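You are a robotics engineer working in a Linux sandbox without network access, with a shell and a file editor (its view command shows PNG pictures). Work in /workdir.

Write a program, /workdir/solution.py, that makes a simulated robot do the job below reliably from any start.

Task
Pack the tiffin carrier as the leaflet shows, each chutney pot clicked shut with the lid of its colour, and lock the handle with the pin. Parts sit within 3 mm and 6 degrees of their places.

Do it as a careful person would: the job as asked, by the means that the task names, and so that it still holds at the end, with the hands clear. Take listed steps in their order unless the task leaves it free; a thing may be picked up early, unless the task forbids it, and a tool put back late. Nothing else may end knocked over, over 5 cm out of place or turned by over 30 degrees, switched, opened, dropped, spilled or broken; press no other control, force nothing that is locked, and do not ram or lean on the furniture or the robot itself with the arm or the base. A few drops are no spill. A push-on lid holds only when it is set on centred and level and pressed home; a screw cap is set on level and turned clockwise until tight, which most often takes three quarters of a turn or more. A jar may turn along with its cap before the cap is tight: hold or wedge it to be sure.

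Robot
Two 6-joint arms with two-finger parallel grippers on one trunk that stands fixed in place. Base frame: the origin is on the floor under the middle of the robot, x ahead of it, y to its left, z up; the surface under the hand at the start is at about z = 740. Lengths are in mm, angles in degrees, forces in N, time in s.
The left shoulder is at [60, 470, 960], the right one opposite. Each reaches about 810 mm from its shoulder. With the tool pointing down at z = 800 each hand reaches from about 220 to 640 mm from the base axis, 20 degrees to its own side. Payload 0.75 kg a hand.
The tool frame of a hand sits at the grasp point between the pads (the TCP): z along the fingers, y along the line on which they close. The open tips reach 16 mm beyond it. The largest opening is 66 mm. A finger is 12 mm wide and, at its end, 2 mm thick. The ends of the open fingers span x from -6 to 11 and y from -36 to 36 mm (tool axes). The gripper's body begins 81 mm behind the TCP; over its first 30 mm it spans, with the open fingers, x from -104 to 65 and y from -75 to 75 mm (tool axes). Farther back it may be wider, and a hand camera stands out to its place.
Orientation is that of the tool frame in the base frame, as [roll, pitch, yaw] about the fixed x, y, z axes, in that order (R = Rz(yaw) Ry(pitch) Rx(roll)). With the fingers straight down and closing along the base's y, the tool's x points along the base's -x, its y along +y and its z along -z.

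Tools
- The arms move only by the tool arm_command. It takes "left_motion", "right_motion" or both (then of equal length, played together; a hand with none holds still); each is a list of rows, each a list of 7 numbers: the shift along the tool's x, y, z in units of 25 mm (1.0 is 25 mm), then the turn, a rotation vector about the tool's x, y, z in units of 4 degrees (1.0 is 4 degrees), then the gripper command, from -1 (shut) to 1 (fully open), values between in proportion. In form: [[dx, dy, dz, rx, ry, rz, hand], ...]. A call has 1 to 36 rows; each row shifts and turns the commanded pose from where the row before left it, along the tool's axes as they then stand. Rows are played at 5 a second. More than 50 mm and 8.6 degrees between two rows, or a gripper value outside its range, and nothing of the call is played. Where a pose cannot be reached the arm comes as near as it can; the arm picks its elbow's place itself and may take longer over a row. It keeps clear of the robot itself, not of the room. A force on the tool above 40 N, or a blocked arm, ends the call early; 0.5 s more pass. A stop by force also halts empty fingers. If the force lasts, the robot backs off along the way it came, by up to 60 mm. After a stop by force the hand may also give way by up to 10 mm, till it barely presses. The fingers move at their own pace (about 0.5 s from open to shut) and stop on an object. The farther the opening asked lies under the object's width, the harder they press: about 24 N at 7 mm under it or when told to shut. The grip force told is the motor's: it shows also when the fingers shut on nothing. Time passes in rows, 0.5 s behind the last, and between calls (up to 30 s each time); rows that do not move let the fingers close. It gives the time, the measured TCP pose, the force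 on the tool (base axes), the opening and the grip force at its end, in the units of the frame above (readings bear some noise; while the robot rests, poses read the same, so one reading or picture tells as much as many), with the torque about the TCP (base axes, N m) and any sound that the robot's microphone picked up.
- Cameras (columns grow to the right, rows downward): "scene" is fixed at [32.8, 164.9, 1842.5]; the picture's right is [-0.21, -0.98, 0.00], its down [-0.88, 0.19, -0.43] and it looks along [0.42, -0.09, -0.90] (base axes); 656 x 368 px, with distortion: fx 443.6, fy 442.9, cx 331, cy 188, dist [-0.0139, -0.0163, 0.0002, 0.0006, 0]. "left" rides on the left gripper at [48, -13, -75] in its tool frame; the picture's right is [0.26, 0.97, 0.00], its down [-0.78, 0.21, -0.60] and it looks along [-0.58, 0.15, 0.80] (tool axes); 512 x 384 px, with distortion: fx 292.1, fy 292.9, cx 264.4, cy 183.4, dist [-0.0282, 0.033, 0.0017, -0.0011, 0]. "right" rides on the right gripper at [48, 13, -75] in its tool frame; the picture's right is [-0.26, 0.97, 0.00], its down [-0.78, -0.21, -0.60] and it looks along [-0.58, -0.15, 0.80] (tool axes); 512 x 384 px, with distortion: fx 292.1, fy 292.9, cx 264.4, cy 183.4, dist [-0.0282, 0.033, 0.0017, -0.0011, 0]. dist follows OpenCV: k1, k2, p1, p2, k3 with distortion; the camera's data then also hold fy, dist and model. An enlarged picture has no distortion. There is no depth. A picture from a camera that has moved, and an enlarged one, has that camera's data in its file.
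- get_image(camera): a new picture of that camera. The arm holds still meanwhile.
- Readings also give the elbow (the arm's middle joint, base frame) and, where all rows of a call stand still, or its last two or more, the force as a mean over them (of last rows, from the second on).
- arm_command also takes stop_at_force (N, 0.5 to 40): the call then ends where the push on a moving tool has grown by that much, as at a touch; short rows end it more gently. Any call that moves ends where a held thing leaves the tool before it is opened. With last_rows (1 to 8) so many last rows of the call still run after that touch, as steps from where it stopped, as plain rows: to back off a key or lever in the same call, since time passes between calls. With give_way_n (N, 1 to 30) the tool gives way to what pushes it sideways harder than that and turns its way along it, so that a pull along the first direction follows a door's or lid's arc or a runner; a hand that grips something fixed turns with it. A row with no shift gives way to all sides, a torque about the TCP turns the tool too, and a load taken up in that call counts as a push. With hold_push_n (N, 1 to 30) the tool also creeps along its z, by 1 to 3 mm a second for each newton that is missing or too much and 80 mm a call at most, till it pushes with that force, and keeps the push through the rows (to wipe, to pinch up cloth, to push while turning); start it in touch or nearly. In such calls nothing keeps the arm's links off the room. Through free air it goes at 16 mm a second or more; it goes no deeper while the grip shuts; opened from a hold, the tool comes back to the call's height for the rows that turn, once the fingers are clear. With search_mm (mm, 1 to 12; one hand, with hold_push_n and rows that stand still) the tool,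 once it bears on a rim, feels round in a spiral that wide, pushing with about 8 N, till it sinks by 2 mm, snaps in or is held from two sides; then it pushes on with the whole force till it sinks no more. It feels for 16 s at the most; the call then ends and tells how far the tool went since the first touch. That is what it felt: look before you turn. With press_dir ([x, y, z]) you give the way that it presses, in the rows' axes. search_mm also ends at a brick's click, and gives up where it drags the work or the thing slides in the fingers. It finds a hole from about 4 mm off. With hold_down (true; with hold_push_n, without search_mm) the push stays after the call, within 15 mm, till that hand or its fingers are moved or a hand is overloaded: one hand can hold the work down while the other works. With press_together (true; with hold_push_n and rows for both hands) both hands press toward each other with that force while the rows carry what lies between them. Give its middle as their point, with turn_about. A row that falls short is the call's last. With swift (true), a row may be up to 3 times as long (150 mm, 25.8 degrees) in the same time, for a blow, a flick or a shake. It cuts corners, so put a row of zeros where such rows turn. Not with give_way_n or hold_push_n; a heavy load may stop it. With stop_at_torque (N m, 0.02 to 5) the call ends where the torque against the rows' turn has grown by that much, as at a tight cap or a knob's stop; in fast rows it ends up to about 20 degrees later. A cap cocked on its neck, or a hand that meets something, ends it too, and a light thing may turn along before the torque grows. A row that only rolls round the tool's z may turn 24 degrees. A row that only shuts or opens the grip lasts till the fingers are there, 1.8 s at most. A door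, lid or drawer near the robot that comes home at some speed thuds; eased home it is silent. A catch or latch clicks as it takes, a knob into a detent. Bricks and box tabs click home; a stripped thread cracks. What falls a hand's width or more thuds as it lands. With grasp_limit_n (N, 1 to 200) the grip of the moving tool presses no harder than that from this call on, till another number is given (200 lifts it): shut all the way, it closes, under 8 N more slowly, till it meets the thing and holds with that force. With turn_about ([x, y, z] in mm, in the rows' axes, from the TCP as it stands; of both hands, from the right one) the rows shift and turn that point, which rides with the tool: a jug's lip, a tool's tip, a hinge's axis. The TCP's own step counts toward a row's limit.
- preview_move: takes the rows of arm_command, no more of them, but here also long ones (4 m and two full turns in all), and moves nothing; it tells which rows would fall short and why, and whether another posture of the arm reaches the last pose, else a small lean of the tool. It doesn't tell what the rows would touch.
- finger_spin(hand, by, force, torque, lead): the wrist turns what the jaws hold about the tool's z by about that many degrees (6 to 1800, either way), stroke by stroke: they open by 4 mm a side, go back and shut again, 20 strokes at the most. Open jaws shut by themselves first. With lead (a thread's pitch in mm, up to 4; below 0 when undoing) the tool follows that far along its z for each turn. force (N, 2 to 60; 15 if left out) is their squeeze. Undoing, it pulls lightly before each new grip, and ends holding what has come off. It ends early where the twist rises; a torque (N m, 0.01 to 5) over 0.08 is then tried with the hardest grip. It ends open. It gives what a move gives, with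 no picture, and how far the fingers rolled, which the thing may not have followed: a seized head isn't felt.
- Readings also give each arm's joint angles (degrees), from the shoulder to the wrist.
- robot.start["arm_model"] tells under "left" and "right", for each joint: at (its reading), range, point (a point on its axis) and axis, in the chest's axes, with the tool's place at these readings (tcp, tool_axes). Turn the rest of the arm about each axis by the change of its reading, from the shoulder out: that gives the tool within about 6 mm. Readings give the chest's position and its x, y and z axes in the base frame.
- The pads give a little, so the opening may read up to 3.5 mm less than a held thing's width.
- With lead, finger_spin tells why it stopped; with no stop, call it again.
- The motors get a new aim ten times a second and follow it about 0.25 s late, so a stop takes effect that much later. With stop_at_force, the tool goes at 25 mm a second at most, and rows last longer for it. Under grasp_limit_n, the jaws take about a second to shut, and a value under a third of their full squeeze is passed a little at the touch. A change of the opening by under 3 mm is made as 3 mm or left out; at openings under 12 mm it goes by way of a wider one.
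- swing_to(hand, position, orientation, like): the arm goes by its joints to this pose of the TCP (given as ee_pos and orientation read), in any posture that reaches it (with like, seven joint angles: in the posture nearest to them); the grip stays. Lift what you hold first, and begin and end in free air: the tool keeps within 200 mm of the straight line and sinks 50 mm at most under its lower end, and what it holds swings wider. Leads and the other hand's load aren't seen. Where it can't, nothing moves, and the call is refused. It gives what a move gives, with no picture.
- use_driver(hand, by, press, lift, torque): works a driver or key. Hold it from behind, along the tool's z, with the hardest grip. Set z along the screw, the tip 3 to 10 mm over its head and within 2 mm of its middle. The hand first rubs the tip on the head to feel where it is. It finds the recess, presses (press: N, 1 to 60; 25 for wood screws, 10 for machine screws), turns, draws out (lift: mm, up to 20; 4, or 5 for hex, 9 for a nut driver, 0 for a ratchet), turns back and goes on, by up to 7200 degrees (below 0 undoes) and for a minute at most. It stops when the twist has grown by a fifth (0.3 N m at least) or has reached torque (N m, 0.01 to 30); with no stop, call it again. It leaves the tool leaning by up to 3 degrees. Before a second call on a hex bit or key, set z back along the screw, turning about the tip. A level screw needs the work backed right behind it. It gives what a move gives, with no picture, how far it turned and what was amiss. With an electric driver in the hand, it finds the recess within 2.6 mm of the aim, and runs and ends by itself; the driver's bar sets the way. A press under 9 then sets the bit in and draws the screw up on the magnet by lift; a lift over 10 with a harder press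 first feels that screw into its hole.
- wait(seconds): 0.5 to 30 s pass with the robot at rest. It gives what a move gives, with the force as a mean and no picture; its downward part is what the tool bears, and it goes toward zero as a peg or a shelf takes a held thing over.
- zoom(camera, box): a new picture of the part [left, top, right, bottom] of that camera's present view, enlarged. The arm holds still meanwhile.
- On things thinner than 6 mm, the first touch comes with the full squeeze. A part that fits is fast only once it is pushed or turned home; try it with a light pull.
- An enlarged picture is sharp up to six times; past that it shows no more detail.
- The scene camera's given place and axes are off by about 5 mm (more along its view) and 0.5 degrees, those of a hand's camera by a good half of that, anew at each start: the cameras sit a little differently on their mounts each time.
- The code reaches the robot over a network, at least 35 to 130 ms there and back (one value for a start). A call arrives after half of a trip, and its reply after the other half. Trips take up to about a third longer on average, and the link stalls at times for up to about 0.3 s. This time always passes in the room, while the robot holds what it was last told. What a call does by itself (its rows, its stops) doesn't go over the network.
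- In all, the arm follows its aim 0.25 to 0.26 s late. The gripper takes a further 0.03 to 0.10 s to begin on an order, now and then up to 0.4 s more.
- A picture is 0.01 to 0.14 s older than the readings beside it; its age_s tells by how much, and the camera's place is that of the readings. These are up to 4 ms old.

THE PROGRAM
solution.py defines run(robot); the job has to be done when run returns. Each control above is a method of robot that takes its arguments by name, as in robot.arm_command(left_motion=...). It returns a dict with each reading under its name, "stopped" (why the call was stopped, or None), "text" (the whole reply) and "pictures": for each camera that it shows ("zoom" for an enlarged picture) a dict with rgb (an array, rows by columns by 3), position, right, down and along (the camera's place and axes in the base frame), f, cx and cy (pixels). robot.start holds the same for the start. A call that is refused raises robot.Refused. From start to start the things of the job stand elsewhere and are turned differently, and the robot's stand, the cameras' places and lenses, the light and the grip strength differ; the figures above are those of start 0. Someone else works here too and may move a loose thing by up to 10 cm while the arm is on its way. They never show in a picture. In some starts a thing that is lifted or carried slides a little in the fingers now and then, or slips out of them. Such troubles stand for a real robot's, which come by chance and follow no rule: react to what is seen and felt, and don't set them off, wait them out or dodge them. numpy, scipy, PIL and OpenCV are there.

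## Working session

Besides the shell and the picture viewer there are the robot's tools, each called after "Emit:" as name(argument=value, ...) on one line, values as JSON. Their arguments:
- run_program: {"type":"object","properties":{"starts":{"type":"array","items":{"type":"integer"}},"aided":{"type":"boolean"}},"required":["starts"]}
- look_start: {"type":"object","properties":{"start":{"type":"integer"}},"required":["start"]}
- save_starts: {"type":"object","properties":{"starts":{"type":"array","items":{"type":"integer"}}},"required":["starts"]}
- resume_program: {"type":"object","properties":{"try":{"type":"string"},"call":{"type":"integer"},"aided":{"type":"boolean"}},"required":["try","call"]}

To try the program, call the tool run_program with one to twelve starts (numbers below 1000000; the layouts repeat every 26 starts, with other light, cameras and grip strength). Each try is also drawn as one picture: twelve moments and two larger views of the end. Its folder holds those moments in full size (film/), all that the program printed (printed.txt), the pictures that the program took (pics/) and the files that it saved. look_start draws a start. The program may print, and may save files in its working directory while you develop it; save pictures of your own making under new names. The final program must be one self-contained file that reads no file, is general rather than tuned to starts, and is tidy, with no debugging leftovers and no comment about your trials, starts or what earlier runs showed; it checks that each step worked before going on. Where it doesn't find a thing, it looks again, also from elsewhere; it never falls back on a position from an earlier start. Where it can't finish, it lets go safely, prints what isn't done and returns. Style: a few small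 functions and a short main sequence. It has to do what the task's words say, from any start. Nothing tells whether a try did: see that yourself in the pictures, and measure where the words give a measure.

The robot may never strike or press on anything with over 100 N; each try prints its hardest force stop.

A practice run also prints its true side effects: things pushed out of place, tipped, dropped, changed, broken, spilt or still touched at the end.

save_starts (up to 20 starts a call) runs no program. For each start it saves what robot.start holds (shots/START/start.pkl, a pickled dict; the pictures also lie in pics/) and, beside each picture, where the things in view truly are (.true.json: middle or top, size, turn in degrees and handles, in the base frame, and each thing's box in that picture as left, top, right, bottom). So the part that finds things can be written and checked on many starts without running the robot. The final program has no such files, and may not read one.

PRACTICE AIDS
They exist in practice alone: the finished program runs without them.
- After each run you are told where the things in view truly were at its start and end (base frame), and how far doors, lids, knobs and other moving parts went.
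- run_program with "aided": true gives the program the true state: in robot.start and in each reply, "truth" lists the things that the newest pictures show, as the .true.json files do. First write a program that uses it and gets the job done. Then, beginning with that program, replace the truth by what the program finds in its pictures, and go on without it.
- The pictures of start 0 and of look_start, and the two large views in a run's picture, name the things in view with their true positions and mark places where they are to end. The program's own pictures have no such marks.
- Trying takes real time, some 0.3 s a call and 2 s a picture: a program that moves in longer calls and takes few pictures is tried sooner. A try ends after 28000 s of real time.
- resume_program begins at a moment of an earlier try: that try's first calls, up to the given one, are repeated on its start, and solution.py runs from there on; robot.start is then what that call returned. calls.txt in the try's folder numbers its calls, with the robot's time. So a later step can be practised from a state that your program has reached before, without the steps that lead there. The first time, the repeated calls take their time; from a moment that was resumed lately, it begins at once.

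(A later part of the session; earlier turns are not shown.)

```bash
cd /workdir && cat src/i_hand.py src/h_look.py
```

```text
# ---------------------------------------------------------------- taking and setting down

class Target:
    """Where a part is to go: a pose in the frame of the thing that is to bear it, or else on the table.

    A part that has play on its bearer is also kept true to the carrier, and aimed halfway between the two.
    """

    def __init__(self, place, base=None, carrier=None):
        self.place, self.base, self.carrier = place, base, carrier

    def poses(self):
        frames = [upright([*thing.pose[:2, 3], self.base.pose[2, 3]], yaw_of(thing.pose)) for thing in (self.base, self.carrier) if thing]
        return [T @ self.place for T in frames or [np.eye(4)]]

    def pose(self):
        return blend(self.poses()[0], self.poses()[-1], 0.5)


def approach(world, arm, way):
    """Takes the hand to the outer end of a way that it is to go in by."""
    route(world, arm, arm.toward(way[-1]))
    arm.resync()
    arm.settle(way[-1], 3.0, 6.0)
    arm.way = way


def withdraw(arm):
    """Draws the hand out from wherever it is on its way in."""
    way, arm.way, arm.wish = arm.way, [], arm.q.copy()
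    gone = lambda T: np.linalg.norm((T - way[0])[:3, 3])
    rest = [T for T in way if gone(T) > gone(arm.tool()) + 3]
    for stops, mm in ((rest[:1], 4.0), (rest[1:], 10.0)):
        if stops:
            arm.line(*stops, mm=mm, dither=0)


def grasp(world, plan, thing):
    """Closes the hand on the thing as planned, looking at it twice on the way."""
    arm, grip, thing.pose = plan.arm, plan.grip, plan.source
    along = lambda offsets: [shift(offset) @ thing.pose @ grip.pose for offset in offsets]
    offsets, packed = way_in(world, thing.pose, grip, plan.way), inside(world, thing.pose)
    look = lambda: sight_stack(world, arm.look(), 2.0) if packed else sight(arm.look(), thing)
    arm.jaws = WIDEST
    approach(world, arm, along(offsets))
    look()
    arm.jaws = max(grip.width + (4 if packed else 9), 11)
    arm.line(*along(offsets)[-2:0:-1])
    arm.settle(along(offsets)[1], 1.2, 4.0)
    look()
    arm.way = along(offsets)
    arm.line(arm.way[0], mm=5.0)
    for _ in range(3):
        if 1.5 < abs(arm.miss()[2]) < 7:
            arm.line(shift(Z * arm.miss()[2] / 2) @ arm.way[0])
            arm.wish = arm.toward(arm.way[0])
    if np.linalg.norm(arm.miss()) > 7:
        raise Trouble(f"something is in the way at the {thing.name}")
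    arm.set_jaws(0, grip.force)
    thing.home = thing.home if packed and thing.home is not None else thing.pose
    arm.load, arm.plan, arm.hold, arm.way = thing, plan, inv(arm.tool()) @ thing.pose, along(plan.way)


def take(world, plan, thing):
    """Lifts the thing as planned and measures how it sits in the fingers."""
    fresh = thing.shape.small or not inside(world, thing.pose)
    grasp(world, plan, thing)
    withdraw(plan.arm)
    sight_load(plan.arm, plan.arm.look(), fresh)


def slide(world, plan, thing, target):
    """Takes a part that lies a little beside its place, and slides it there without lifting it out."""
    arm = plan.arm
    grasp(world, plan, thing)
    arm.hold[1, 3] = inv(plan.grip.pose)[1, 3]
    try:
        if arm.holding():
            arm.settle(shift((target.pose() - arm.tool() @ arm.hold)[:3, 3] * [1, 1, 0] + Z) @ arm.tool(), 0.5, 3.0)
    finally:
        release(arm)


class Placing:
    """The way by which the load in this hand goes to a target, kept up to date by looking."""

    def __init__(self, world, arm, target):
        self.world, self.arm, self.target, thing = world, arm, target, arm.load
        self.grip = copy.copy(arm.plan.grip)
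        self.grip.pose, self.grip.drop = inv(arm.hold), self.grip.drop if target.base else min(self.grip.drop, 1)
        near = around(world.obstacles(thing), target.pose()[:3, 3], 350)
        _, pose, self.offsets = rate(world, arm, thing, self.grip, target.pose(), near, False, 4.0, -2.0)
        if pose is None:
            raise Trouble(f"the {thing.name} cannot be set down as it is held")
        self.variant = inv(target.pose()) @ pose
        approach(world, arm, [self.tool(offset) for offset in self.offsets])

    def tool(self, offset=0 * Z):
        return shift(offset + Z * self.grip.drop) @ self.target.pose() @ self.variant @ inv(self.arm.hold)

    def align(self):
        """Looks at the load, and at the carrier and the pot where they are to bear it."""
        view, base = self.arm.look(), self.target.base
        sight_load(self.arm, view)
        if base:
            sight_stack(self.world, past_load(view), 1.5)
        if base and base.shape in POTS.values():
            pose, share = fit([into_tin(self.world, past_load(view))], base.shape, base.pose, [0.7, 0.7, 0.3, 0, 0, 0], reach=2.0)
            base.pose = pose if convincing(base.shape, share) else base.pose
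        self.arm.way = [self.tool(offset) for offset in self.offsets]


def lower(arm, T, brink, play, along):
    """Lowers the load from its brink to the tool pose T; where it bears too early, it tries beside that."""
    across = np.cross(Z, along)
    for aside in (0 * along, 1.5 * along, -1.5 * along, 1.5 * across, -1.5 * across, 3 * along, -3 * along):
        arm.settle(shift(aside + Z * brink) @ T)
        for height in [brink - 15, 12, 0] if brink > 30 else [brink - 15, 0] if brink > 15 else [0]:
            stops = [shift(aside + Z * height) @ T]
            if not height:
                stops.append(arm.tool(arm.pressing(arm.toward(stops[0]), 2.5)))
            arm.line(*stops, mm=6.0)
            if (arm.tool() - T)[2, 3] > (height + 6 if height else play):
                break
        else:
            return
        brink = brink if height else min(brink, (arm.tool() - T)[2, 3] + 8)
    raise Trouble(f"the {arm.load.name} does not go down into its place")


def release(arm, fall=0.0):
    """Lets go of the load and draws the hand back."""
    arm.set_jaws(max(arm.plan.grip.width + 4, 12))
    arm.load.pose, arm.load = shift(-Z * fall) @ arm.tool() @ arm.hold, None
    arm.way = [shift((arm.tool() - arm.way[0])[:3, 3] * [1, 1, 0]) @ T for T in arm.way]
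    withdraw(arm)


def lay_down(world, arm, pose, look=True):
    """Lays the load down at this pose outside the carrier."""
    placing = Placing(world, arm, Target(pose))
    if look:
        placing.align()
    arm.line(*arm.way[-2:0:-1], placing.tool(), mm=5.0)
    release(arm, placing.grip.drop)


def put(world, arm, target):
    """Sets the load into the carrier, lets go and draws back."""
    shape, placing = arm.load.shape, Placing(world, arm, target)
    tips = world.carrier.pose[2, 3] + POST_TOP - target.pose()[2, 3]
    brink = tips - 30 if shape in TINS else tips + 7 if shape is HANDLE else 13
    placing.align()
    arm.line(*(placing.tool(offset) for offset in placing.offsets[::-1] if offset[2] > max(brink, 24) + 5),
             placing.tool(Z * max(brink, 24)))
    placing.align()
    if placing.grip.drop:
        arm.line(placing.tool(Z * 6), mm=5.0)
        arm.settle(placing.tool(), 0.8, 2.5)
    else:
        lower(arm, placing.tool(), brink, 8 if shape in CAPS.values() else 4.5, world.carrier.pose[:3, 0])
    if shape is TINS[0] and np.linalg.norm(pull := nearer(world, arm)) >= 10:
        before = arm.tool()
        arm.line(shift(pull) @ arm.tool(arm.wish), mm=3.0)
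        pulled = shift((arm.tool() - before)[:3, 3] * [1, 1, 0])
        world.move_stack(world.carrier, pulled @ world.carrier.pose)
    release(arm, placing.grip.drop)


def fingertips_over(world, arm, thing, height):
    """Brings the closed fingers in over a part of this height; gives the tool pose at which their tips touch it."""
    top, best = shift(Z * height) @ upright(thing.pose[:3, 3], yaw_of(thing.pose)), (2.5, None, None)
    near = around(world.obstacles(thing), top[:3, 3], 250)
    for lean, tilt in itertools.product(range(-30, 46, 10), range(-30, 31, 10)):
        grip = Grip(np.eye(4), 16, lean, 0, 0, tilt)
        tips = carry(grip.pose, box([-4, 8], [0], [16]))
        grip.pose = shift(-tips[tips[:, 2] < tips[:, 2].min() + 0.1].mean(0)) @ grip.pose
        risk, pose, offsets = rate(world, arm, thing, grip, top, near, False, best[0] - 3 * grip.cost)
        best = best if pose is None else (risk + 3 * grip.cost, pose @ grip.pose, offsets)
    _, T, offsets = best
    if T is None:
        raise Trouble(f"the fingers do not reach the {thing.name}")
    arm.set_jaws(0, 10)
    approach(world, arm, [shift(offset) @ T for offset in offsets])
    arm.line(*arm.way[-2:0:-1])
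    return T


def click_shut(world, arm, cap):
    """Presses a lid home on its pot with the closed fingers, as gently as will do."""
    T = fingertips_over(world, arm, cap, 9.5)
    for newtons in (14, 22, 29, 35):
        arm.settle(shift(Z * 12) @ T)
        arm.line(T, mm=4.0)
        arm.press(newtons)
        if arm.snapped:
            return withdraw(arm)
    raise Trouble(f"the {cap.name} does not click shut")


def coax(world, arm, thing, target):
    """Draws a roll or a laddoo that lies a little beside its place over to it, with the fingertips laid lightly on it."""
    pull = (target.pose() - thing.pose)[:3, 3] * [1, 1, 0] * (2 if thing.shape is LADDOO else 1)
    T = shift(-pull / 2 * (thing.shape is LADDOO)) @ fingertips_over(world, arm, thing, thing.shape.rest)
    arm.settle(shift(Z * 7) @ T, 1.0, 1.0)
    arm.line(shift(-Z * 2.5) @ T, mm=2.0)
    arm.line(shift(pull - Z * 2.5) @ T, mm=0.7)
    arm.line(shift(pull + Z * 8) @ T, mm=2.0)
    withdraw(arm)


def push_pin(arm, T, stroke):
    """Pushes the pin on from the tool pose T, slowly, by this stroke; tells whether it went freely."""
    arm.settle(T, 0.7, 0.7, carry(arm.hold, TIP.middle))
    arm.line(shift(stroke) @ T, mm=1.5)
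    return arm.miss() @ unit(stroke) < 3.5


def enter_first_hole(world, arm, target):
    """Brings the pin's tip through the near upright. A tip that bears swings aside, so it is then measured anew."""
    for aside in (0 * Y, 0 * Y, 2 * Y, -2 * Y, 2 * Z, -2 * Z):
        sight_tip(world, arm)
        placing = Placing(world, arm, Target(shift(aside) @ target.place, target.base))
        sight_posts(world, past_load(arm.look(carry(world.carrier.pose, [-POST, 0, HOLE_HEIGHT]), 50)), HOLES, [0.7, 1.2, 1, 0, 0, 0.5])
        ahead, arm.way = target.pose()[:3, 0], [placing.tool(offset) for offset in placing.offsets]
        if push_pin(arm, placing.tool(-160 * ahead), 18 * ahead):
            arm.line(placing.tool(-131 * ahead), mm=3.0)
            if arm.miss() @ ahead < 4:
                return placing
        withdraw(arm)
    raise Trouble("the pin does not find the near hole")


def insert_pin(world, arm, target):
    """Pushes the pin through both uprights; where it bears at the far one, it is swung about the near hole."""
    placing = enter_first_hole(world, arm, target)
    ahead, hole = target.pose()[:3, 0], carry(world.carrier.pose, [-POST, 0, HOLE_HEIGHT])
    arm.line(placing.tool(-22 * ahead), mm=5.0)
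    for up, aside, _ in np.vstack([0 * Z, disc(2.5, 0, 6)[[0, 3, 1, 4, 2, 5]], disc(5, 0, 10)]):
        swing = np.degrees(np.cross(ahead, up * Z + aside * np.cross(Z, ahead)) / (2 * POST))
        T = shift(hole) @ turn(swing) @ shift(-hole) @ placing.tool(-22 * ahead)
        if push_pin(arm, T, 16 * ahead):
            arm.line(shift(22.5 * ahead) @ T, mm=3.0)
            arm.way = [arm.tool() @ shift(-Z * back) for back in (0, 20, 50)]
            return release(arm)
    raise Trouble("the pin does not find the far hole")


# ---------------------------------------------------------------- looking

def tour(world, arm):
    """Pictures of the table from all round, taken by this arm; each tour goes a little otherwise."""
    views, swerve = [], next(world.swerves) * np.array([1, 0, 0, 0, 0, 2])
    for q in SURVEY:
        arm.travel(arm.mirrored(q + swerve))
        views.append(arm.look())
    arm.travel(arm.mirrored(PARK))
    return views


def survey(world):
    """Calibrates the arms, finds the kit and maps the rest."""
    for arm in world.arms:
        arm.resync()
    world.helper.travel(world.helper.mirrored(PARK))
    for _ in range(3):
        views = tour(world, world.packer) + tour(world, world.helper)
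        pairs = match_features(views)
        calibrate(world.arms, views, lambda _: epipolar_misses(views, pairs), [24, 16, 12, 8, 6, 4, 3, 2, 1.5, 1, .7, .5, .5])
        identify(world, views)
        if world.carrier.pose is not None:
            refine(world, views, pairs)
            identify(world, views)
            return map_clutter(world, views)
    raise Trouble("the carrier is not in sight")


def park(world, arm):
    if abs(arm.wish - arm.mirrored(PARK)).max() > 1:
        route(world, arm, arm.mirrored(PARK))


def look_at(world, arm, point, distance, slant=Z, radius=np.inf):
    """A view of this point and of what lies within this radius of it, taken with the empty hand."""
    route(world, arm, vantage(world, arm, point, distance, slant))
    arm.set_jaws(WIDEST)
    return arm.look(point, radius)


def past_load(view):
    """The view with what the hand holds marked as hiding the rest."""
    arm, past = view.arm, copy.copy(view)
    shape = arm.load.shape.rough
    past.cover(carry(arm.tool(view.q) @ arm.hold, shape.hull if shape is TIN else shape.corners), 2.0)
    return past


def into_tin(world, view):
    """The view of what is inside the uppermost tin."""
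    return view.through(carry(world.top().pose, disc(RIM - 3, RIM_HEIGHT)))


def far_apart(A, B, mm, degrees):
    return np.linalg.norm((A - B)[:3, 3]) > mm or np.linalg.norm(twist(inv(A) @ B)) > degrees


def sight(view, thing):
    """Corrects where a loose thing lies by this view; raises Trouble if it is not about where it was."""
    shape = thing.shape
    pose, share = fit([view], shape, thing.pose, np.minimum(shape.freedom, [6, 6, 1.5, 0, 2, 5]), reach=6.0)
    if not convincing(shape, share) or far_apart(thing.pose, pose, 9, 10):
        raise Trouble(f"the {thing.name} is not where it was")
    thing.pose = pose


def sight_stack(world, view, doubt):
    """Corrects where the carrier stands, within about this doubt; raises Trouble if the view shows it gone."""
    top, shape = world.top(), world.top().shape
    pose, share = fit([view], shape, top.pose, [doubt, doubt, 1, 0, 0, doubt / 2 * bool(shape.period)], reach=2 * doubt + 1)
    if convincing(shape, share):
        world.move_stack(top, pose)
    elif share < 0.2 and len(edge_marks(view, shape, top.pose, 1.0)) > 25:
        raise Trouble("the carrier is not where it was")


def sight_posts(world, view, shape, sigma):
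    """Corrects where the carrier stands by its uprights, seeking along the axis that has the greatest sigma."""
    axis = np.eye(3)[np.argmax(sigma[:3])]
    fits = {mm: fit([view], shape, world.carrier.pose @ shift(mm * axis), sigma, reach=2.2) for mm in (0, -2, 2, -4, 4)}
    pose, share = fits[max(fits, key=lambda mm: fits[mm][1] - 0.01 * abs(mm))]
    if share > 0.5:
        world.move_stack(world.carrier, pose)


def sight_load(arm, view, fresh=False):
    """Corrects how the load sits in the fingers by this view; raises Trouble if it is gone or far askew.

    Unless the grip is fresh, what was measured before stands till a view clearly shows something else.
    """
    tool, thing, shape = arm.tool(view.q), arm.load, arm.load.shape
    if not arm.holding():
        raise Trouble(f"the {thing.name} is not in the hand")
    looks = [shape if fresh else shape.plain()]
    if shape in (ROLL, LADDOO):
        squashed = shape.squashed(inv(arm.hold) @ np.diag([1, np.clip(arm.opening / arm.plan.grip.width, 0.7, 1), 1, 1]) @ arm.hold)
        looks = [squashed, squashed.plain()]
    pads, kept = tool @ shift([2, 0, 14]), tool @ arm.hold
    fitted = lambda slid: [fit([view], look, nudge(kept, slid, pads), [2, 1, 2, 3, 6, 2], pads, reach=6.0) for look in looks]
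    options = fitted(np.zeros(6)) + [(kept, support([view], look, kept) + (0 if fresh else 0.1)) for look in looks]
    if not convincing(shape, max(share for _, share in options) - 0.2):
        for x, z, pitch in itertools.product((-6, 0, 6), (-12, -6, 0, 6), (-20, -10, 0, 10, 20)):
            options += [(T, share - 0.15) for T, share in fitted(np.array([x, 0, z, 0, pitch, 0])) if convincing(shape, share - 0.15)]
    T, share = max(options, key=lambda pair: pair[1])
    if not convincing(shape, share + 0.12):
        raise Trouble(f"the {thing.name} sits badly in the hand")
    thing.pose, arm.hold = T, inv(tool) @ T


def sight_tip(world, arm):
    """Measures where the far end of the held pin is. It is held level for that, with bare table behind it."""
    ray = unit(carry(arm.hold, TIP.middle) - arm.lens()[:3, 3])
    for point in itertools.islice(free_points(world, arm.load, arm), 0, 24, 6):
        route(world, arm, vantage(world, arm, point, 400, X + 0.35 * Z, ray))
        pads, view = arm.tool() @ shift([2, 0, 14]), arm.look()
        swung = [nudge(arm.tool() @ arm.hold, pitch * np.eye(6)[4], pads) for pitch in np.arange(-26, 26, 0.5)]
        steel = likeness(view.sample(view.project(np.array([carry(T, TIP.middle) for T in swung])))[0], "steel")
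        ends = np.correlate(steel, np.repeat([-1, 1], 6) / 6)
        end, T = max(zip(ends, swung[7:]), key=lambda pair: pair[0] + support([view], PIN, pair[1]))
        T = fit([view], PIN, T, [2, 1, 2, 1, 1, 1], pads, reach=4.0)[0]
        T, share = fit([arm.look(carry(T, TIP.middle), 45)], TIP, T, [0, 0, 0, 0, 0.5, 0.5], pads, reach=2.5)
        if end > 0.5 and convincing(TIP, share):
            arm.hold = inv(arm.tool()) @ T
            return
    raise Trouble("the pin's tip is not to be seen")


def look_round(world, point):
    """Views of this point from above and from two sides, by the arm that is nearer to it."""
    arm, other = sorted(world.arms, key=lambda arm: np.linalg.norm(arm.shoulder - point))
    park(world, other)
    inward = unit((arm.shoulder - point) * [1, 1, 0])
    return [look_at(world, arm, point, 300, Z + 0.2 * inward + side * np.cross(Z, inward)) for side in (0.35, 0, -0.35)]


def look_all_over(world):
    views = []
    for arm in world.arms:
        park(world, arm)
    for arm in world.arms:
        arm.set_jaws(WIDEST)
        views += tour(world, arm)
    return views


def find_carrier(world):
    """Looks for the carrier where it was, and then all over the table."""
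    top = world.top()
    shape = BASE if top is world.carrier else top.shape
    loose = [thing.pose[:3, 3] for thing in world.things if thing.pose is not None and not inside(world, thing.pose)]
    for look in (lambda: look_round(world, carry(top.pose, shape.middle)), lambda: look_all_over(world)):
        views = look()
        pose, share = fit(views_of(views, shape, top.pose), top.shape, top.pose, [5, 5, 1, 0, 0, 4 * bool(top.shape.period)])
        if convincing(shape, share) and not far_apart(top.pose, pose, 4, 3):
            return world.move_stack(top, pose)
        for T in [pose] if convincing(shape, share) else candidates(views, shape, 1, loose, z=top.pose[2, 3]):
            if not shape.period:
                T = upright(T[:3, 3], yaw_of(turn_to_posts(views, upright([*T[:2, 3], TABLE])) @ inv(world.carrier.pose) @ top.pose))
            return world.move_stack(top, min(T, T @ turn(Z * 180), key=lambda P: np.linalg.norm(twist(inv(top.pose) @ P))))
    raise Trouble("the carrier is not in sight")


def against_steel(shape):
    """The shape as it is seen when it lies in the carrier."""
    return shape if shape is LID else shape.plain()


def find_in_carrier(world, thing, views, last):
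    """The pose of a thing that lies in or on the carrier, if these views show it there."""
    shape, top = against_steel(thing.shape), world.top()
    views = [into_tin(world, view) for view in views] if shape.small else views
    settled = lambda T: fit(views, shape, T, [3, 3, 4, 6, 6, 6], reach=5.0)
    others = [carry(one.pose, one.shape.middle) for one in world.things[7:] if one.packed and one.pose[2, 3] > top.pose[2, 3]]
    options = [settled(last)] if last is not None and inside(world, last) else []
    floor = TIN_FLOOR + shape.rest if shape.small else SEAT if top is world.carrier else PITCH
    for height in () if thing.shape in (HANDLE, PIN) else (floor, floor + 12, floor + 24):
        area = top.pose[:2, 3] - 50, top.pose[:2, 3] + 50
        options += [settled(T) for T in candidates(views, shape, 1, others * shape.small, area, top.pose[2, 3] + height)]
    fresh = [(T, share) for T, share in options if convincing(shape, share - 0.1) and T[2, 3] > top.pose[2, 3] + 1
             and all(np.linalg.norm(carry(T, shape.middle) - other) > 10 for other in others)
             and not (shape.small and np.linalg.norm(carry(inv(top.pose) @ T, shape.corners)[:, :2], axis=1).max() > RIM + 2)]
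    return max(fresh, key=lambda pair: pair[1])[0] if fresh else None


def find_again(world, thing):
    """Looks for a loose thing about where it was last, in the carrier, and then all over the table."""
    last, thing.pose = thing.pose, None
    if last is not None and not inside(world, last, 110):
        identify(world, look_round(world, np.r_[last[:2, 3], TABLE]))
    if thing.pose is None:
        views = look_round(world, carry(world.top().pose, TIN.middle))
        thing.pose = find_in_carrier(world, thing, views, last)
        identify(world, views)
    if thing.pose is None:
        identify(world, look_all_over(world))
```

```bash
cd /workdir && cat src/a_geo.py src/b_arm.py src/c_view.py src/d_shapes.py
```

```text
"""Packs the tiffin carrier as its leaflet shows and locks the handle with the pin.

Both arms first calibrate themselves on their own pictures. Every part is then found by fitting
its outline, taken with a grip planned for clearance, measured in the hand, set down and checked.
Lengths are in mm; a pose is a 4 x 4 matrix in the base frame.
"""
import copy
import functools
import itertools
import re

import cv2
import numpy as np
from scipy import ndimage
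from scipy.optimize import linear_sum_assignment
from scipy.spatial import ConvexHull, cKDTree
from scipy.spatial.transform import Rotation

X, Y, Z = np.eye(3)
TABLE = 740.0


class Trouble(Exception):
    """A step went wrong in a way that another attempt may mend."""


# ---------------------------------------------------------------- geometry

def unit(v):
    v = np.asarray(v, float)
    return v / (np.linalg.norm(v, axis=-1, keepdims=True) + 1e-12)


def shift(p):
    T = np.eye(4)
    T[:3, 3] = p
    return T


def turn(degrees):
    """The pose that turns by a rotation vector."""
    T = np.eye(4)
    T[:3, :3] = cv2.Rodrigues(np.radians(np.asarray(degrees, float)))[0]
    return T


def frame(p, z, x):
    """The pose at p with this z axis and its x axis as near to x as can be."""
    z = unit(z)
    y = unit(np.cross(z, x))
    T = shift(p)
    T[:3, :3] = np.column_stack([np.cross(y, z), y, z])
    return T


def inv(T):
    return np.linalg.inv(T)


def carry(T, points):
    return np.asarray(points, float) @ T[:3, :3].T + T[:3, 3]


def twist(T):
    """The rotation vector of a pose, in degrees."""
    return np.degrees(cv2.Rodrigues(np.ascontiguousarray(T[:3, :3]))[0].ravel())


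def yaw_of(T):
    return np.degrees(np.arctan2(T[1, 0], T[0, 0]))


def upright(p, yaw=0.0):
    return shift(p) @ turn(Z * yaw)


def spun(T, degrees):
    """The pose turned about its own origin, by a rotation vector in the base's axes."""
    return shift(T[:3, 3]) @ turn(degrees) @ shift(-T[:3, 3]) @ T


def blend(A, B, k):
    T = A @ turn(k * twist(inv(A) @ B))
    T[:3, 3] = A[:3, 3] + k * (B[:3, 3] - A[:3, 3])
    return T


def between(A, B, mm, degrees):
    """Poses on the straight way from A to B, B included, in steps no longer than given."""
    n = int(max(np.linalg.norm(B[:3, 3] - A[:3, 3]) / mm, np.linalg.norm(twist(inv(A) @ B)) / degrees)) + 1
    return [blend(A, B, k / n) for k in range(1, n + 1)]


def solve(residuals, x, sigma, scales, trust=0.25):
    """Robust Gauss-Newton steps from x, one for each scale, with a prior of this sigma about zero."""
    free = np.flatnonzero(sigma)
    x = np.array(x, float)
    for scale in scales:
        r = residuals(x)
        J = np.array([residuals(x + 1e-3 * step) - r for step in np.diag(sigma)[free]]).T * 1e3
        w = trust / (scale * (1 + (r / scale) ** 2)) ** 2
        H = J.T @ (J * w[:, None]) + np.eye(len(free))
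        x[free] -= sigma[free] * np.linalg.solve(H, J.T @ (w * r) + x[free] / sigma[free])
    return x


# ---------------------------------------------------------------- arms

UPPER_ARM, FOREARM, HAND = np.array([59.55, 0.0, 300.0]), 300.0, 199.7
JOINT_LOW = np.array([-120.0, -80.0, 24.0, -125.0, 11.0, -168.0])
JOINT_HIGH = np.array([120.0, 68.5, 168.0, 125.0, 121.0, 168.0])
SPARE = np.array([1, 0.2, 1, 1, 1, 1])
DITHER = np.array([0.5, 1.2, -0.7, 0.7, 0.7, 0.7])
FADING = np.vstack([np.linspace([1.4] * 6, [0.4, 0.4, 0.1, 0.4, 0.4, 1], 14), np.linspace(1.0, 0.5, 5)[:, None] * np.eye(6)[5]])
FRICTION = np.array([0.1, 0.85, 0.35, 0.2, 0.3, 0.2])
STIFFNESS = np.array([1.2, 4.3, 3.5, 0.45, 1.0, 0.1])
FLEX = 0.2
WIDEST = 66.0
PICTURE, FOCAL = np.array([512, 384]), 292.0


def forward(q):
    """The tool's pose relative to the shoulder at these joint angles."""
    return (turn(Z * q[0]) @ turn(Y * q[1]) @ shift(UPPER_ARM) @ turn(Y * q[2]) @ shift(Z * FOREARM)
            @ turn(Z * q[3]) @ turn(Y * q[4]) @ turn(Z * q[5]) @ shift(Z * HAND))


def inverse(T):
    """The elbow-up joint angles for a tool pose relative to the shoulder; NaN where out of reach."""
    w = T[:3, 3] - HAND * T[:3, 2]
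    upper, crank = np.linalg.norm(UPPER_ARM), np.arctan2(UPPER_ARM[0], UPPER_ARM[2])
    cos = (w @ w - upper ** 2 - FOREARM ** 2) / (2 * upper * FOREARM)
    if abs(cos) > 1:
        return np.full(6, np.nan)
    bend = np.arccos(cos)
    lift = np.arctan2(np.hypot(w[0], w[1]), w[2]) - np.arctan2(FOREARM * np.sin(bend), upper + FOREARM * cos)
    q = np.degrees([np.arctan2(w[1], w[0]), lift - crank, bend + crank])
    M = (turn(Z * q[0]) @ turn(Y * (q[1] + q[2]))).T @ T
    wrist = [np.arctan2(M[1, 2], M[0, 2]), np.arccos(np.clip(M[2, 2], -1, 1)), np.arctan2(M[2, 1], -M[2, 0])]
    return np.r_[q, np.degrees(wrist)]


def sag(q):
    """By how much gravity bends each soft joint beyond its command; FLEX times that more goes unread."""
    upper, fore = np.sin(np.radians([q[1] + 11, q[1] + q[2]]))
    return np.array([0.0, 0.7 * upper + 0.7 * fore, 0.45 * fore, 0.0, 0.0, 0.0])


class Arm:
    """One arm with its calibration: joint offsets, camera mount, shoulder pose and focal length."""

    SIGMA = np.array([1, .7, .7, 2.5, 2.5, 2.5, .4, .4, .4, 3, 3, 4, .5, .5, 4, 4, 3, .003])

    def __init__(self, robot, name):
        self.robot, self.name = robot, name
        self.side = 1.0 if name == "left" else -1.0
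        self.shoulder = np.array([60.0, 470.0 * self.side, 960.0])
        self.mount = frame([48, -13 * self.side, -75], [-0.58, 0.155 * self.side, 0.80], [0.259 * self.side, 0.966, 0])
        self.calibration, self.snapped = np.zeros(len(self.SIGMA)), False
        self.read(robot.start)
        self.wish, self.command, self.bias = self.q.copy(), self.q - sag(self.q), np.zeros(6)
        self.jaws, self.way, self.load, self.plan, self.hold = WIDEST, [], None, None, None

    def read(self, reply):
        T = shift(reply[self.name + "_ee_pos"] - self.shoulder)
        T[:3, :3] = Rotation.from_euler("xyz", reply[self.name + "_orientation"], degrees=True).as_matrix()
        self.q, self.opening, self.reply = inverse(T), reply[self.name + "_opening"], reply
        self.snapped |= bool(re.search("heard.*(snap|click)", reply["text"]))

    def base(self):
        return shift(self.shoulder + self.calibration[14:17]) @ turn([*self.calibration[12:14], 0])

    def tool(self, q=None):
        """Where the tool truly is at these joint readings, by default the present ones."""
        q = self.q if q is None else q
        return self.base() @ forward(q + self.calibration[:6] + FLEX * sag(q))

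    def lens(self):
        """The camera's pose in the tool's frame."""
        return shift(self.calibration[9:12]) @ self.mount @ turn(self.calibration[6:9])

    def joints(self, T, spare=0.0):
        """The joint readings at which the tool is truly at T, or None if it cannot get there."""
        q = inverse(inv(self.base()) @ T) - self.calibration[:6]
        q -= FLEX * sag(q)
        return q if np.all((q > JOINT_LOW + spare * SPARE) & (q < JOINT_HIGH - spare * SPARE)) else None

    def toward(self, T):
        """The joint readings for T, or, where that is just out of reach, for T leaning a little outward."""
        axis = unit(np.cross(T[:3, 2], T[:3, 3] - self.shoulder))
        for degrees in np.arange(0, 5, 0.25):
            if (q := self.joints(spun(T, degrees * axis), -1.0)) is not None:
                return q
        raise Trouble(f"the {self.name} arm cannot reach")

    def pressing(self, q, newtons):
        """The joint readings to aim at, so that a tool that is held up at q presses straight down."""
        levers = np.array([(forward(q + step) - forward(q))[2, 3] for step in np.eye(6)]) / np.radians(1000)
        return q - newtons * levers / STIFFNESS

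    def mirrored(self, q):
        return np.array(q, float) * [self.side, 1, 1, self.side, 1, self.side]

    def send(self, commands, **options):
        """Plays these joint commands as rows; a call that ends early raises Trouble."""
        for start in range(0, len(commands), 36):
            part = list(np.minimum(commands[start:start + 36], JOINT_HIGH + 6 * SPARE))
            poses = [forward(q) for q in [self.command] + part]
            steps = [inv(A) @ B for A, B in zip(poses, poses[1:])]
            rows = [[*map(float, S[:3, 3] / 25), *map(float, twist(S) / 4), 2 * self.jaws / WIDEST - 1] for S in steps]
            try:
                self.read(self.robot.arm_command(**{self.name + "_motion": rows}, **options))
                self.command, why = part[-1], self.reply["stopped"]
            except self.robot.Refused as refusal:
                why = refusal
            if why is not None:
                self.command, self.wish = self.q - sag(self.q), self.q.copy()
                self.resync()
                raise Trouble(f"the {self.name} arm stopped: {why}")

    def resync(self):
        """Sets the robot's commanded pose anew, so that it and the one kept here agree."""
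        T = forward(self.command)
        like = np.insert(self.mirrored(self.command) * [-1, 1, 1, -1, 1, -1], 2, 0.0)
        try:
            self.read(self.robot.swing_to(
                hand=self.name, position=(T[:3, 3] + self.shoulder).tolist(), like=like.tolist(),
                orientation=Rotation.from_matrix(T[:3, :3]).as_euler("xyz", degrees=True).tolist()))
        except self.robot.Refused:
            pass

    def follow(self, path, dither=0.0):
        """Passes through these joint readings, a row each. Dither frees the joints from their friction."""
        shakes = DITHER * dither * (-1.0) ** np.arange(len(path))[:, None]
        pushes = FRICTION * np.clip(np.diff([self.wish, *path], axis=0) / 0.1, -1, 1) * (0.4 if np.any(dither) else 1.0)
        extras = [*(pushes + shakes), 0 if np.any(dither) else pushes[-1], 0]
        self.wish = path[-1]
        self.send([q - sag(q) + self.bias + extra for q, extra in zip([*path, path[-1], path[-1]], extras)])

    def travel(self, *stops, mm=32.0):
        """Moves by the joints through these readings, gently at both ends."""
        fine = np.vstack([np.linspace(a, b, int(abs(a - b).max() / 3) + 2) for a, b in zip([self.wish, *stops], stops)])
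        steps = [inv(forward(a)) @ forward(b) for a, b in zip(fine, fine[1:])]
        run = np.r_[0, np.cumsum([max(np.linalg.norm(S[:3, 3]) / mm, np.linalg.norm(twist(S)) / 6.5) for S in steps])]
        n = int(run[-1]) + 3
        at = np.cumsum(np.minimum(np.minimum(np.arange(1, n + 1), np.arange(n, 0, -1)), 2.5))
        self.follow(list(np.column_stack([np.interp(at / at[-1] * run[-1], run, angles) for angles in fine.T])))

    def line(self, *stops, mm=10.0, dither=1.0):
        """Moves the tool straight through these poses; with dither it ends by letting that die away."""
        path = [self.toward(P) for A, B in zip([self.tool(self.wish), *stops], stops) for P in between(A, B, mm, 3.0)]
        if abs(np.diff([self.wish] + path, axis=0)).max() > 30:
            raise Trouble(f"the {self.name} arm cannot go straight there")
        fading = FADING if dither else FADING[:0]
        self.follow(path + [path[-1]] * len(fading), dither * np.vstack([np.ones((len(path), 6)), fading]))

    def miss(self, point=0 * Z):
        """From where this point of the tool is to where it should be."""
        return carry(self.tool(self.wish), point) - carry(self.tool(), point)

    def settle(self, T, within=0.7, height=2.5, point=0 * Z):
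        """Brings the tool to T in free air, its point this near across and in height, and learns the joints' bias."""
        least = np.inf
        for attempt in range(8):
            self.line(T)
            least = min(least, np.linalg.norm(self.miss()))
            if np.linalg.norm(self.miss(point) / [within, within, height]) < 1 + 0.1 * attempt:
                return
            if least > 7 and attempt >= 2:
                self.bias = np.zeros(6)
                raise Trouble(f"something is in the {self.name} hand's way")
            self.bias = np.clip(self.bias + np.clip(self.wish - self.q, -0.6, 0.6) / (2 + attempt / 2), -1, 1)

    def press(self, newtons):
        """Pushes straight down on what the tool touches, and eases off again."""
        shares = (0.1, 0.2, 0.4, 0.6, 0.8, 0.9, 1, 1, 1, 0.6, 0.3, 0)
        self.send([self.pressing(self.q, k * newtons) - sag(self.q) + self.bias for k in shares])
        self.wish = self.q.copy()

    def holding(self):
        return self.load is not None and self.opening > 0.5 * self.plan.grip.width

    def set_jaws(self, opening, force=200.0):
        self.jaws = float(np.clip(opening, 0, WIDEST))
        self.send([self.command] * 2, grasp_limit_n=force)

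    def look(self, point=None, radius=0.0):
        """The camera's view; given a point, an enlarged view of what lies within this radius of it."""
        centre = half = PICTURE / 2
        if point is not None:
            *across, depth = carry(inv(self.tool() @ self.lens()), point)
            half = half * np.clip(FOCAL * radius / depth / half[1], 0.25, 1)
            centre = np.clip(centre + FOCAL * np.array(across) / depth, half, PICTURE - half)
        reply = self.robot.zoom(camera=self.name, box=[int(round(edge)) for edge in (*(centre - half), *(centre + half))])
        return View(self, reply["pictures"]["zoom"])

# ---------------------------------------------------------------- pictures

def finger_corners(opening):
    """The corners of each finger's hull, in the tool's frame."""
    rings = [(16.5, -4.5, 8.5, 0, 2), (-29, -22, 23, 4, 22), (-47, -28, 28, 7, 27), (-57, -22, 22, 8, 27)]
    return [np.array([[x, side * (opening / 2 + y), z] for z, x0, x1, y0, y1 in rings for x in (x0, x1) for y in (y0, y1)])
            for side in (1, -1)]


class View:
    """A picture of a hand camera, with the arm's readings at that moment."""

    def __init__(self, arm, picture):
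        self.arm, self.q, self.rgb = arm, arm.q.copy(), picture["rgb"]
        self.f, self.centre = picture["f"], np.array([picture["cx"], picture["cy"]])
        self.smooth = cv2.GaussianBlur(self.rgb.astype(np.float32), (0, 0), 0.7)
        self.clear = np.ones(self.rgb.shape[:2], np.float32)
        self.place()
        for corners in finger_corners(arm.opening):
            self.cover(carry(arm.tool(), corners), 1.5)

    def place(self):
        """Works out where the camera was, by the arm's present calibration."""
        self.pose = self.arm.tool(self.q) @ self.arm.lens()
        self.eye, self.focal = self.pose[:3, 3], self.f * (1 + self.arm.calibration[17])

    def project(self, points):
        P = (points - self.eye) @ self.pose[:3, :3]
        return self.centre + self.focal * P[..., :2] / np.maximum(P[..., 2:], 3.0)

    def pixel(self, point):
        """The size of a pixel at this point."""
        return max((point - self.eye) @ self.pose[:3, 2], 3.0) / self.focal

    def shadow(self, points, margin):
        """1 in the part of the picture that a convex body takes up, 0 elsewhere."""
        pad = margin * np.vstack([np.eye(3), -np.eye(3)])
        hull = cv2.convexHull(self.project((points[:, None] + pad).reshape(-1, 3)).astype(np.int32))
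        return cv2.fillConvexPoly(np.zeros_like(self.clear), hull, 1.0)

    def cover(self, points, margin):
        self.clear = self.clear * (1 - self.shadow(points, margin))

    def through(self, points):
        """The view through an opening with these corners."""
        view = copy.copy(self)
        view.clear = self.clear * self.shadow(points, 0.0)
        return view

    def sample(self, uv):
        """Colours at these pixels, and whether each is in the picture and not hidden."""
        flat = uv.reshape(-1, uv.shape[-2], 2).astype(np.float32)
        colours, clear = (cv2.remap(image, flat, None, cv2.INTER_LINEAR) for image in (self.smooth, self.clear))
        return colours.reshape(uv.shape[:-1] + (3,)), clear.reshape(uv.shape[:-1]) > 0.99


def match_features(views):
    """Pairs of like features in two views: both views' numbers and both normalised image points."""
    sift = cv2.SIFT_create(900, contrastThreshold=0.015, enable_precise_upscale=True)
    found, pairs = [], []
    for view in views:
        mask = cv2.erode(view.clear, np.ones((15, 15))).astype(np.uint8)
        keys, marks = sift.detectAndCompute(cv2.cvtColor(view.rgb, cv2.COLOR_RGB2GRAY), mask)
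        if len(keys) > 5:
            rays = (np.array([key.pt for key in keys]) - view.centre) / view.f
            found.append((views.index(view), rays, np.sqrt(marks / marks.sum(1, keepdims=True))))
    for (i, rays_i, marks_i), (j, rays_j, marks_j) in itertools.combinations(found, 2):
        cost = 1 - marks_i @ marks_j.T
        best, two = cost.argmin(1), np.partition(cost, 1, axis=1)
        good = (two[:, 0] < 0.55 * two[:, 1]) & (cost.argmin(0)[best] == np.arange(len(best)))
        if good.sum() >= 5:
            pairs.append(np.column_stack([np.tile([i, j], (good.sum(), 1)), rays_i[good], rays_j[best[good]]]))
    return np.vstack(pairs)


def feature_rays(views, pairs):
    """For both ends of each pair: the camera's rotation, its place and the ray to the feature."""
    poses, zooms = np.array([view.pose for view in views]), np.array([view.focal / view.f for view in views])
    for end in (0, 1):
        k = pairs[:, end].astype(int)
        rays = np.column_stack([pairs[:, 2 + 2 * end:4 + 2 * end] / zooms[k, None], np.ones(len(k))])
        yield poses[k, :3, :3], poses[k, :3, 3], np.einsum("nij,nj->ni", poses[k, :3, :3], rays)


def epipolar_misses(views, pairs):
    """By how many pixels the two rays of each pair miss each other."""
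    (Ra, pa, a), (Rb, pb, b) = feature_rays(views, pairs)
    na, nb = np.cross(pb - pa, a), np.cross(pb - pa, b)
    slopes = np.hstack([np.einsum("nji,nj->ni", Rb, na)[:, :2], np.einsum("nji,nj->ni", Ra, nb)[:, :2]])
    return views[0].f * np.sum(na * b, 1) / np.linalg.norm(slopes, axis=1)


def calibrate(arms, views, misses, scales, more=()):
    """Fits both arms' calibrations, and more unknowns of these sigmas, so that misses(unknowns) vanish."""
    def residuals(x):
        for arm, c in zip(arms, x[:36].reshape(2, 18)):
            arm.calibration = c.copy()
        for view in views:
            view.place()
        return misses(x[36:])

    start = np.concatenate([arm.calibration for arm in arms] + [np.zeros(len(more))])
    x = solve(residuals, start, np.r_[Arm.SIGMA, Arm.SIGMA, more], scales)
    residuals(x)
    return x[36:]


# ---------------------------------------------------------------- the parts' shapes

def disc(radius, z, n=72, x=0.0):
    a = np.arange(n) * 2 * np.pi / n
    return np.column_stack([x + radius * np.cos(a), radius * np.sin(a), np.full(n, float(z))])


def can(radius, z0, z1, n=48):
    return np.vstack([disc(radius, z0, n), disc(radius, z1, n)])


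def rod(radius, x0, x1, z=0.0, n=32):
    return can(radius, x0, x1, n)[:, [2, 0, 1]] + Z * z


def box(xs, ys, zs):
    return np.array(list(itertools.product(xs, ys, zs)), float)


def ball(radius, n=400):
    z, a = np.linspace(-1, 1, n), np.arange(n) * np.pi * (3 - 5 ** 0.5)
    return radius * np.column_stack([np.sqrt(1 - z * z) * np.cos(a), np.sqrt(1 - z * z) * np.sin(a), z])


def span(low, high, step=4.0):
    return np.linspace(low, high, int((high - low) / step) + 2)


def beads(radius, *points):
    """Spheres as rows of x, y, z and radius; bodies to keep clear of are made of them."""
    points = np.vstack(points)
    return np.column_stack([points, np.full(len(points), float(radius))])


def carry_beads(T, body):
    return np.column_stack([carry(T, body[:, :3]), body[:, 3]])


def likeness(colours, cue):
    """From 0 to 1: how much these colours look like a part with this cue, and not like the table."""
    logs = np.log(colours + 4)
    a, b = logs[..., 0] - logs[..., 1], logs[..., 1] - logs[..., 2]
    ramp = lambda v, low, high: np.clip((v - low) / (high - low), 0, 1)
    if cue == "green":
        return ramp(-a, 0.05, 0.3) * ramp(b, -0.02, 0.1)
    if cue == "red":
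        return ramp(1.3 * a - b, 0.15, 0.55)
    if cue == "food":
        return ramp(b - 1.3 * a, 0.08, 0.3) * ramp(a, -0.15, -0.05)
    if cue == "warm":
        return ramp(a + b, 0.35, 0.85)
    if cue == "black":
        return ramp(-logs[..., 0], -5.0, -4.3) * ramp(-a - b, -0.6, -0.3)
    if cue == "vivid":
        return ramp(abs(1.3 * a - b), 0.18, 0.32)
    if cue == "paper":
        return ramp(logs[..., 1], 4.6, 4.9) * ramp(-a - b, -0.6, -0.3)
    return ramp(-a - b, -0.6, -0.15)


PLAIN = {"steel": "any", "food": "warm"}


class Shape:
    """A rigid part as convex pieces, each with the colour cue of its outline ("any": just an edge).

    The first piece's cue and its middle height serve to find the part. body is what a hand must keep clear
    of, rest the height of its origin above the table, period the turn after which it looks the same (0: it
    is round), freedom the sigma of its pose as it lies about, and slack how far its outline may stray.
    """

    def __init__(self, name, pieces, body=(), rest=0.0, period=0, freedom=(8, 8, 5, 0, 0, 0), slack=0.15, rough=None):
        self.name, self.pieces, self.rest, self.period, self.rough = name, pieces, rest, period, rough or self
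        self.body, self.freedom, self.slack = np.vstack([np.zeros((0, 4)), *body]), np.array(freedom, float), slack
        self.corners = np.vstack([points for points, _ in pieces])
        self.middle = (self.corners.min(0) + self.corners.max(0)) / 2
        self.hull = np.vstack([self.corners, self.corners[self.corners[:, 2] < 100] * [1, 1, 0]])
        self.size = float(np.linalg.norm(self.corners - self.middle, axis=1).max())
        self.small = self.size < 45

    def squashed(self, M):
        return Shape(self.name, [(carry(M, points), cue) for points, cue in self.pieces], slack=self.slack)

    def plain(self):
        """The shape as it is seen against steel: food shows by any warm hue, and steel by its edges alone."""
        pieces = [(points, PLAIN.get(cue, cue)) for points, cue in self.pieces]
        plain = Shape(self.name, pieces, (), self.rest, self.period, self.freedom, self.slack)
        return plain if self.pieces[0][1] in PLAIN else self


RIM, RIM_HEIGHT, TIN_FLOOR, SEAT, PITCH = 61.5, 48.4, 4.0, 6.0, 42.0
LANE, WELL, QUARTER, CAP_HEIGHT, HANDLE_HEIGHT = 31.5, 38.1, 25.0, 20.0, 151.4
POST, POST_TOP, HOLE_HEIGHT = 67.5, 174.3, 159.5
TURNING = (8, 8, 3, 0, 0, 6)

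TIN = Shape("tin", [(disc(RIM, RIM_HEIGHT, 96), "steel")]
            + [(box([62 * sx, 75 * sx], [8.5 * sy, 11 * sy], [44]), "steel") for sx in (1, -1) for sy in (1, -1)],
            [beads(1, *(disc(RIM - 1, z, 96) for z in span(12, 47, 8))), beads(3, box([-72, -66, 66, 72], [-9, 9], [37]))],
            period=180, freedom=TURNING)
RIM_TOP = [(disc(60.85, RIM_HEIGHT, 128), 1.7)] + [
    (box(span(64 * sx, 73 * sx, 2 * sx), [9.75 * sy], [41.1]), 2.4) for sx in (1, -1) for sy in (1, -1)]
INSIDES = [
    Shape("ribbed tin", [(box(span(-46, 46, 3), [y], [17.3]), 2.4) for y in (-15.5, 15.5)],
          [beads(1, box(span(-48, 48), [-15.5, 15.5], [16.3]))]),
    Shape("three-well tin", [(disc(18.1, 12.6, 36, x), 1.8) for x in (-WELL, 0, WELL)],
          [beads(1, *(disc(18, 11.6, 24, x) for x in (-WELL, 0, WELL)))]),
    Shape("quartered tin", [(box(span(-55, 55, 3), [0], [26.5]), 2.4), (box([0], span(-55, 55, 3), [26.5]), 2.4)],
          [beads(1, box(span(-58, 58), [0], [18, 25.5]), box([0], span(-58, 58), [18, 25.5]))])]
TINS = [Shape(inside.name, RIM_TOP + inside.pieces, [TIN.body, inside.body], period=180, freedom=TURNING, rough=TIN)
        for inside in INSIDES]

BASE = Shape("base", [(disc(72, 6, 96), "steel")])
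POSTS = Shape("uprights", [(np.vstack([box([s * (POST - 1.25), s * (POST + 1.25)], [-7, 7], [130, 166.3]),
                                       box([s * (POST - 1), s * (POST + 1)], [-2.4, 2.4], [POST_TOP])]), "any") for s in (1, -1)])
HOLES = Shape("holes", POSTS.pieces + [(rod(4.3, s * POST - 1.25, s * POST - 1.2, HOLE_HEIGHT), "any") for s in (1, -1)])
CARRIER = Shape("carrier", BASE.pieces + POSTS.pieces,
                [beads(5, disc(67, 6, 64)), beads(1.3, box([-POST, POST], [-5.7, 0, 5.7], span(10, POST_TOP - 1)))],
                period=180, freedom=TURNING)
LID = Shape("tiffin lid", [(disc(62, 9, 96), "steel"), (can(17.6, 9.8, 19), "black")],
            [beads(3, *(disc(r, 6, 64) for r in (25, 42, 59)), disc(14.5, 16, 16))], freedom=(8, 8, 3, 0, 0, 0))
HANDLE = Shape("handle", [(box([-78, 78], [-14, 14], [2.5]), "steel"),
                          (np.vstack([rod(9, -33.5, 33.5, 44), rod(7.5, -35, 35, 44)]), "black")],
               [beads(2, box(span(-76, 76), [-12, 0, 12], [1])), beads(3, box([-46, 46], [-8, 8], span(4, 44))),
                beads(9, box(span(-36, 36), [0], [44]))], rest=20.6, period=180, freedom=TURNING)
PIN = Shape("pin", [(rod(3, -78, 77), "steel"), (np.vstack([rod(9, -100.5, -81.5), rod(7.5, -102, -80)]), "black")],
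            [beads(3, box(span(-78, 77), [0], [0])), beads(9, box(span(-95, -87), [0], [0]))],
            rest=24.2, period=360, freedom=TURNING)
TIP = Shape("tip", [(np.vstack([rod(3, 62, 77), rod(1.6, 79, 80)]), "steel")], slack=0.05)
STAND = beads(2, box(span(-90, 90, 6), span(-22, 22, 6), [6]), box([-66, -60, -54, 54, 60, 66], span(-22, 22), [20]))

ROLL = Shape("cheela roll", [(rod(12.8, -34.5, 34.5), "food")],
             [beads(13, box(span(-22, 22), [0], [0])), beads(4, rod(9, -31, 31, n=10))],
             rest=12.6, period=180, freedom=(8, 8, 5, 0, 6, 8), slack=0.4)
LADDOO = Shape("laddoo", [(ball(17.0), "food")], [beads(17, np.zeros(3))], rest=16.3, slack=0.4)
POTS = {colour: Shape(colour + " pot", [(can(radius, 0.5, 26.7), colour)], [beads(3, can(13, 3, 24, 20), can(13, 10, 17, 20))])
        for colour, radius in (("green", 15.6), ("red", 16.0))}
CAPS = {colour: Shape(colour + " lid", [(can(18.4, 0, 9.5), colour)], [beads(5, disc(13.4, 5, 16), disc(4, 5, 4))])
        for colour in ("green", "red")}
```

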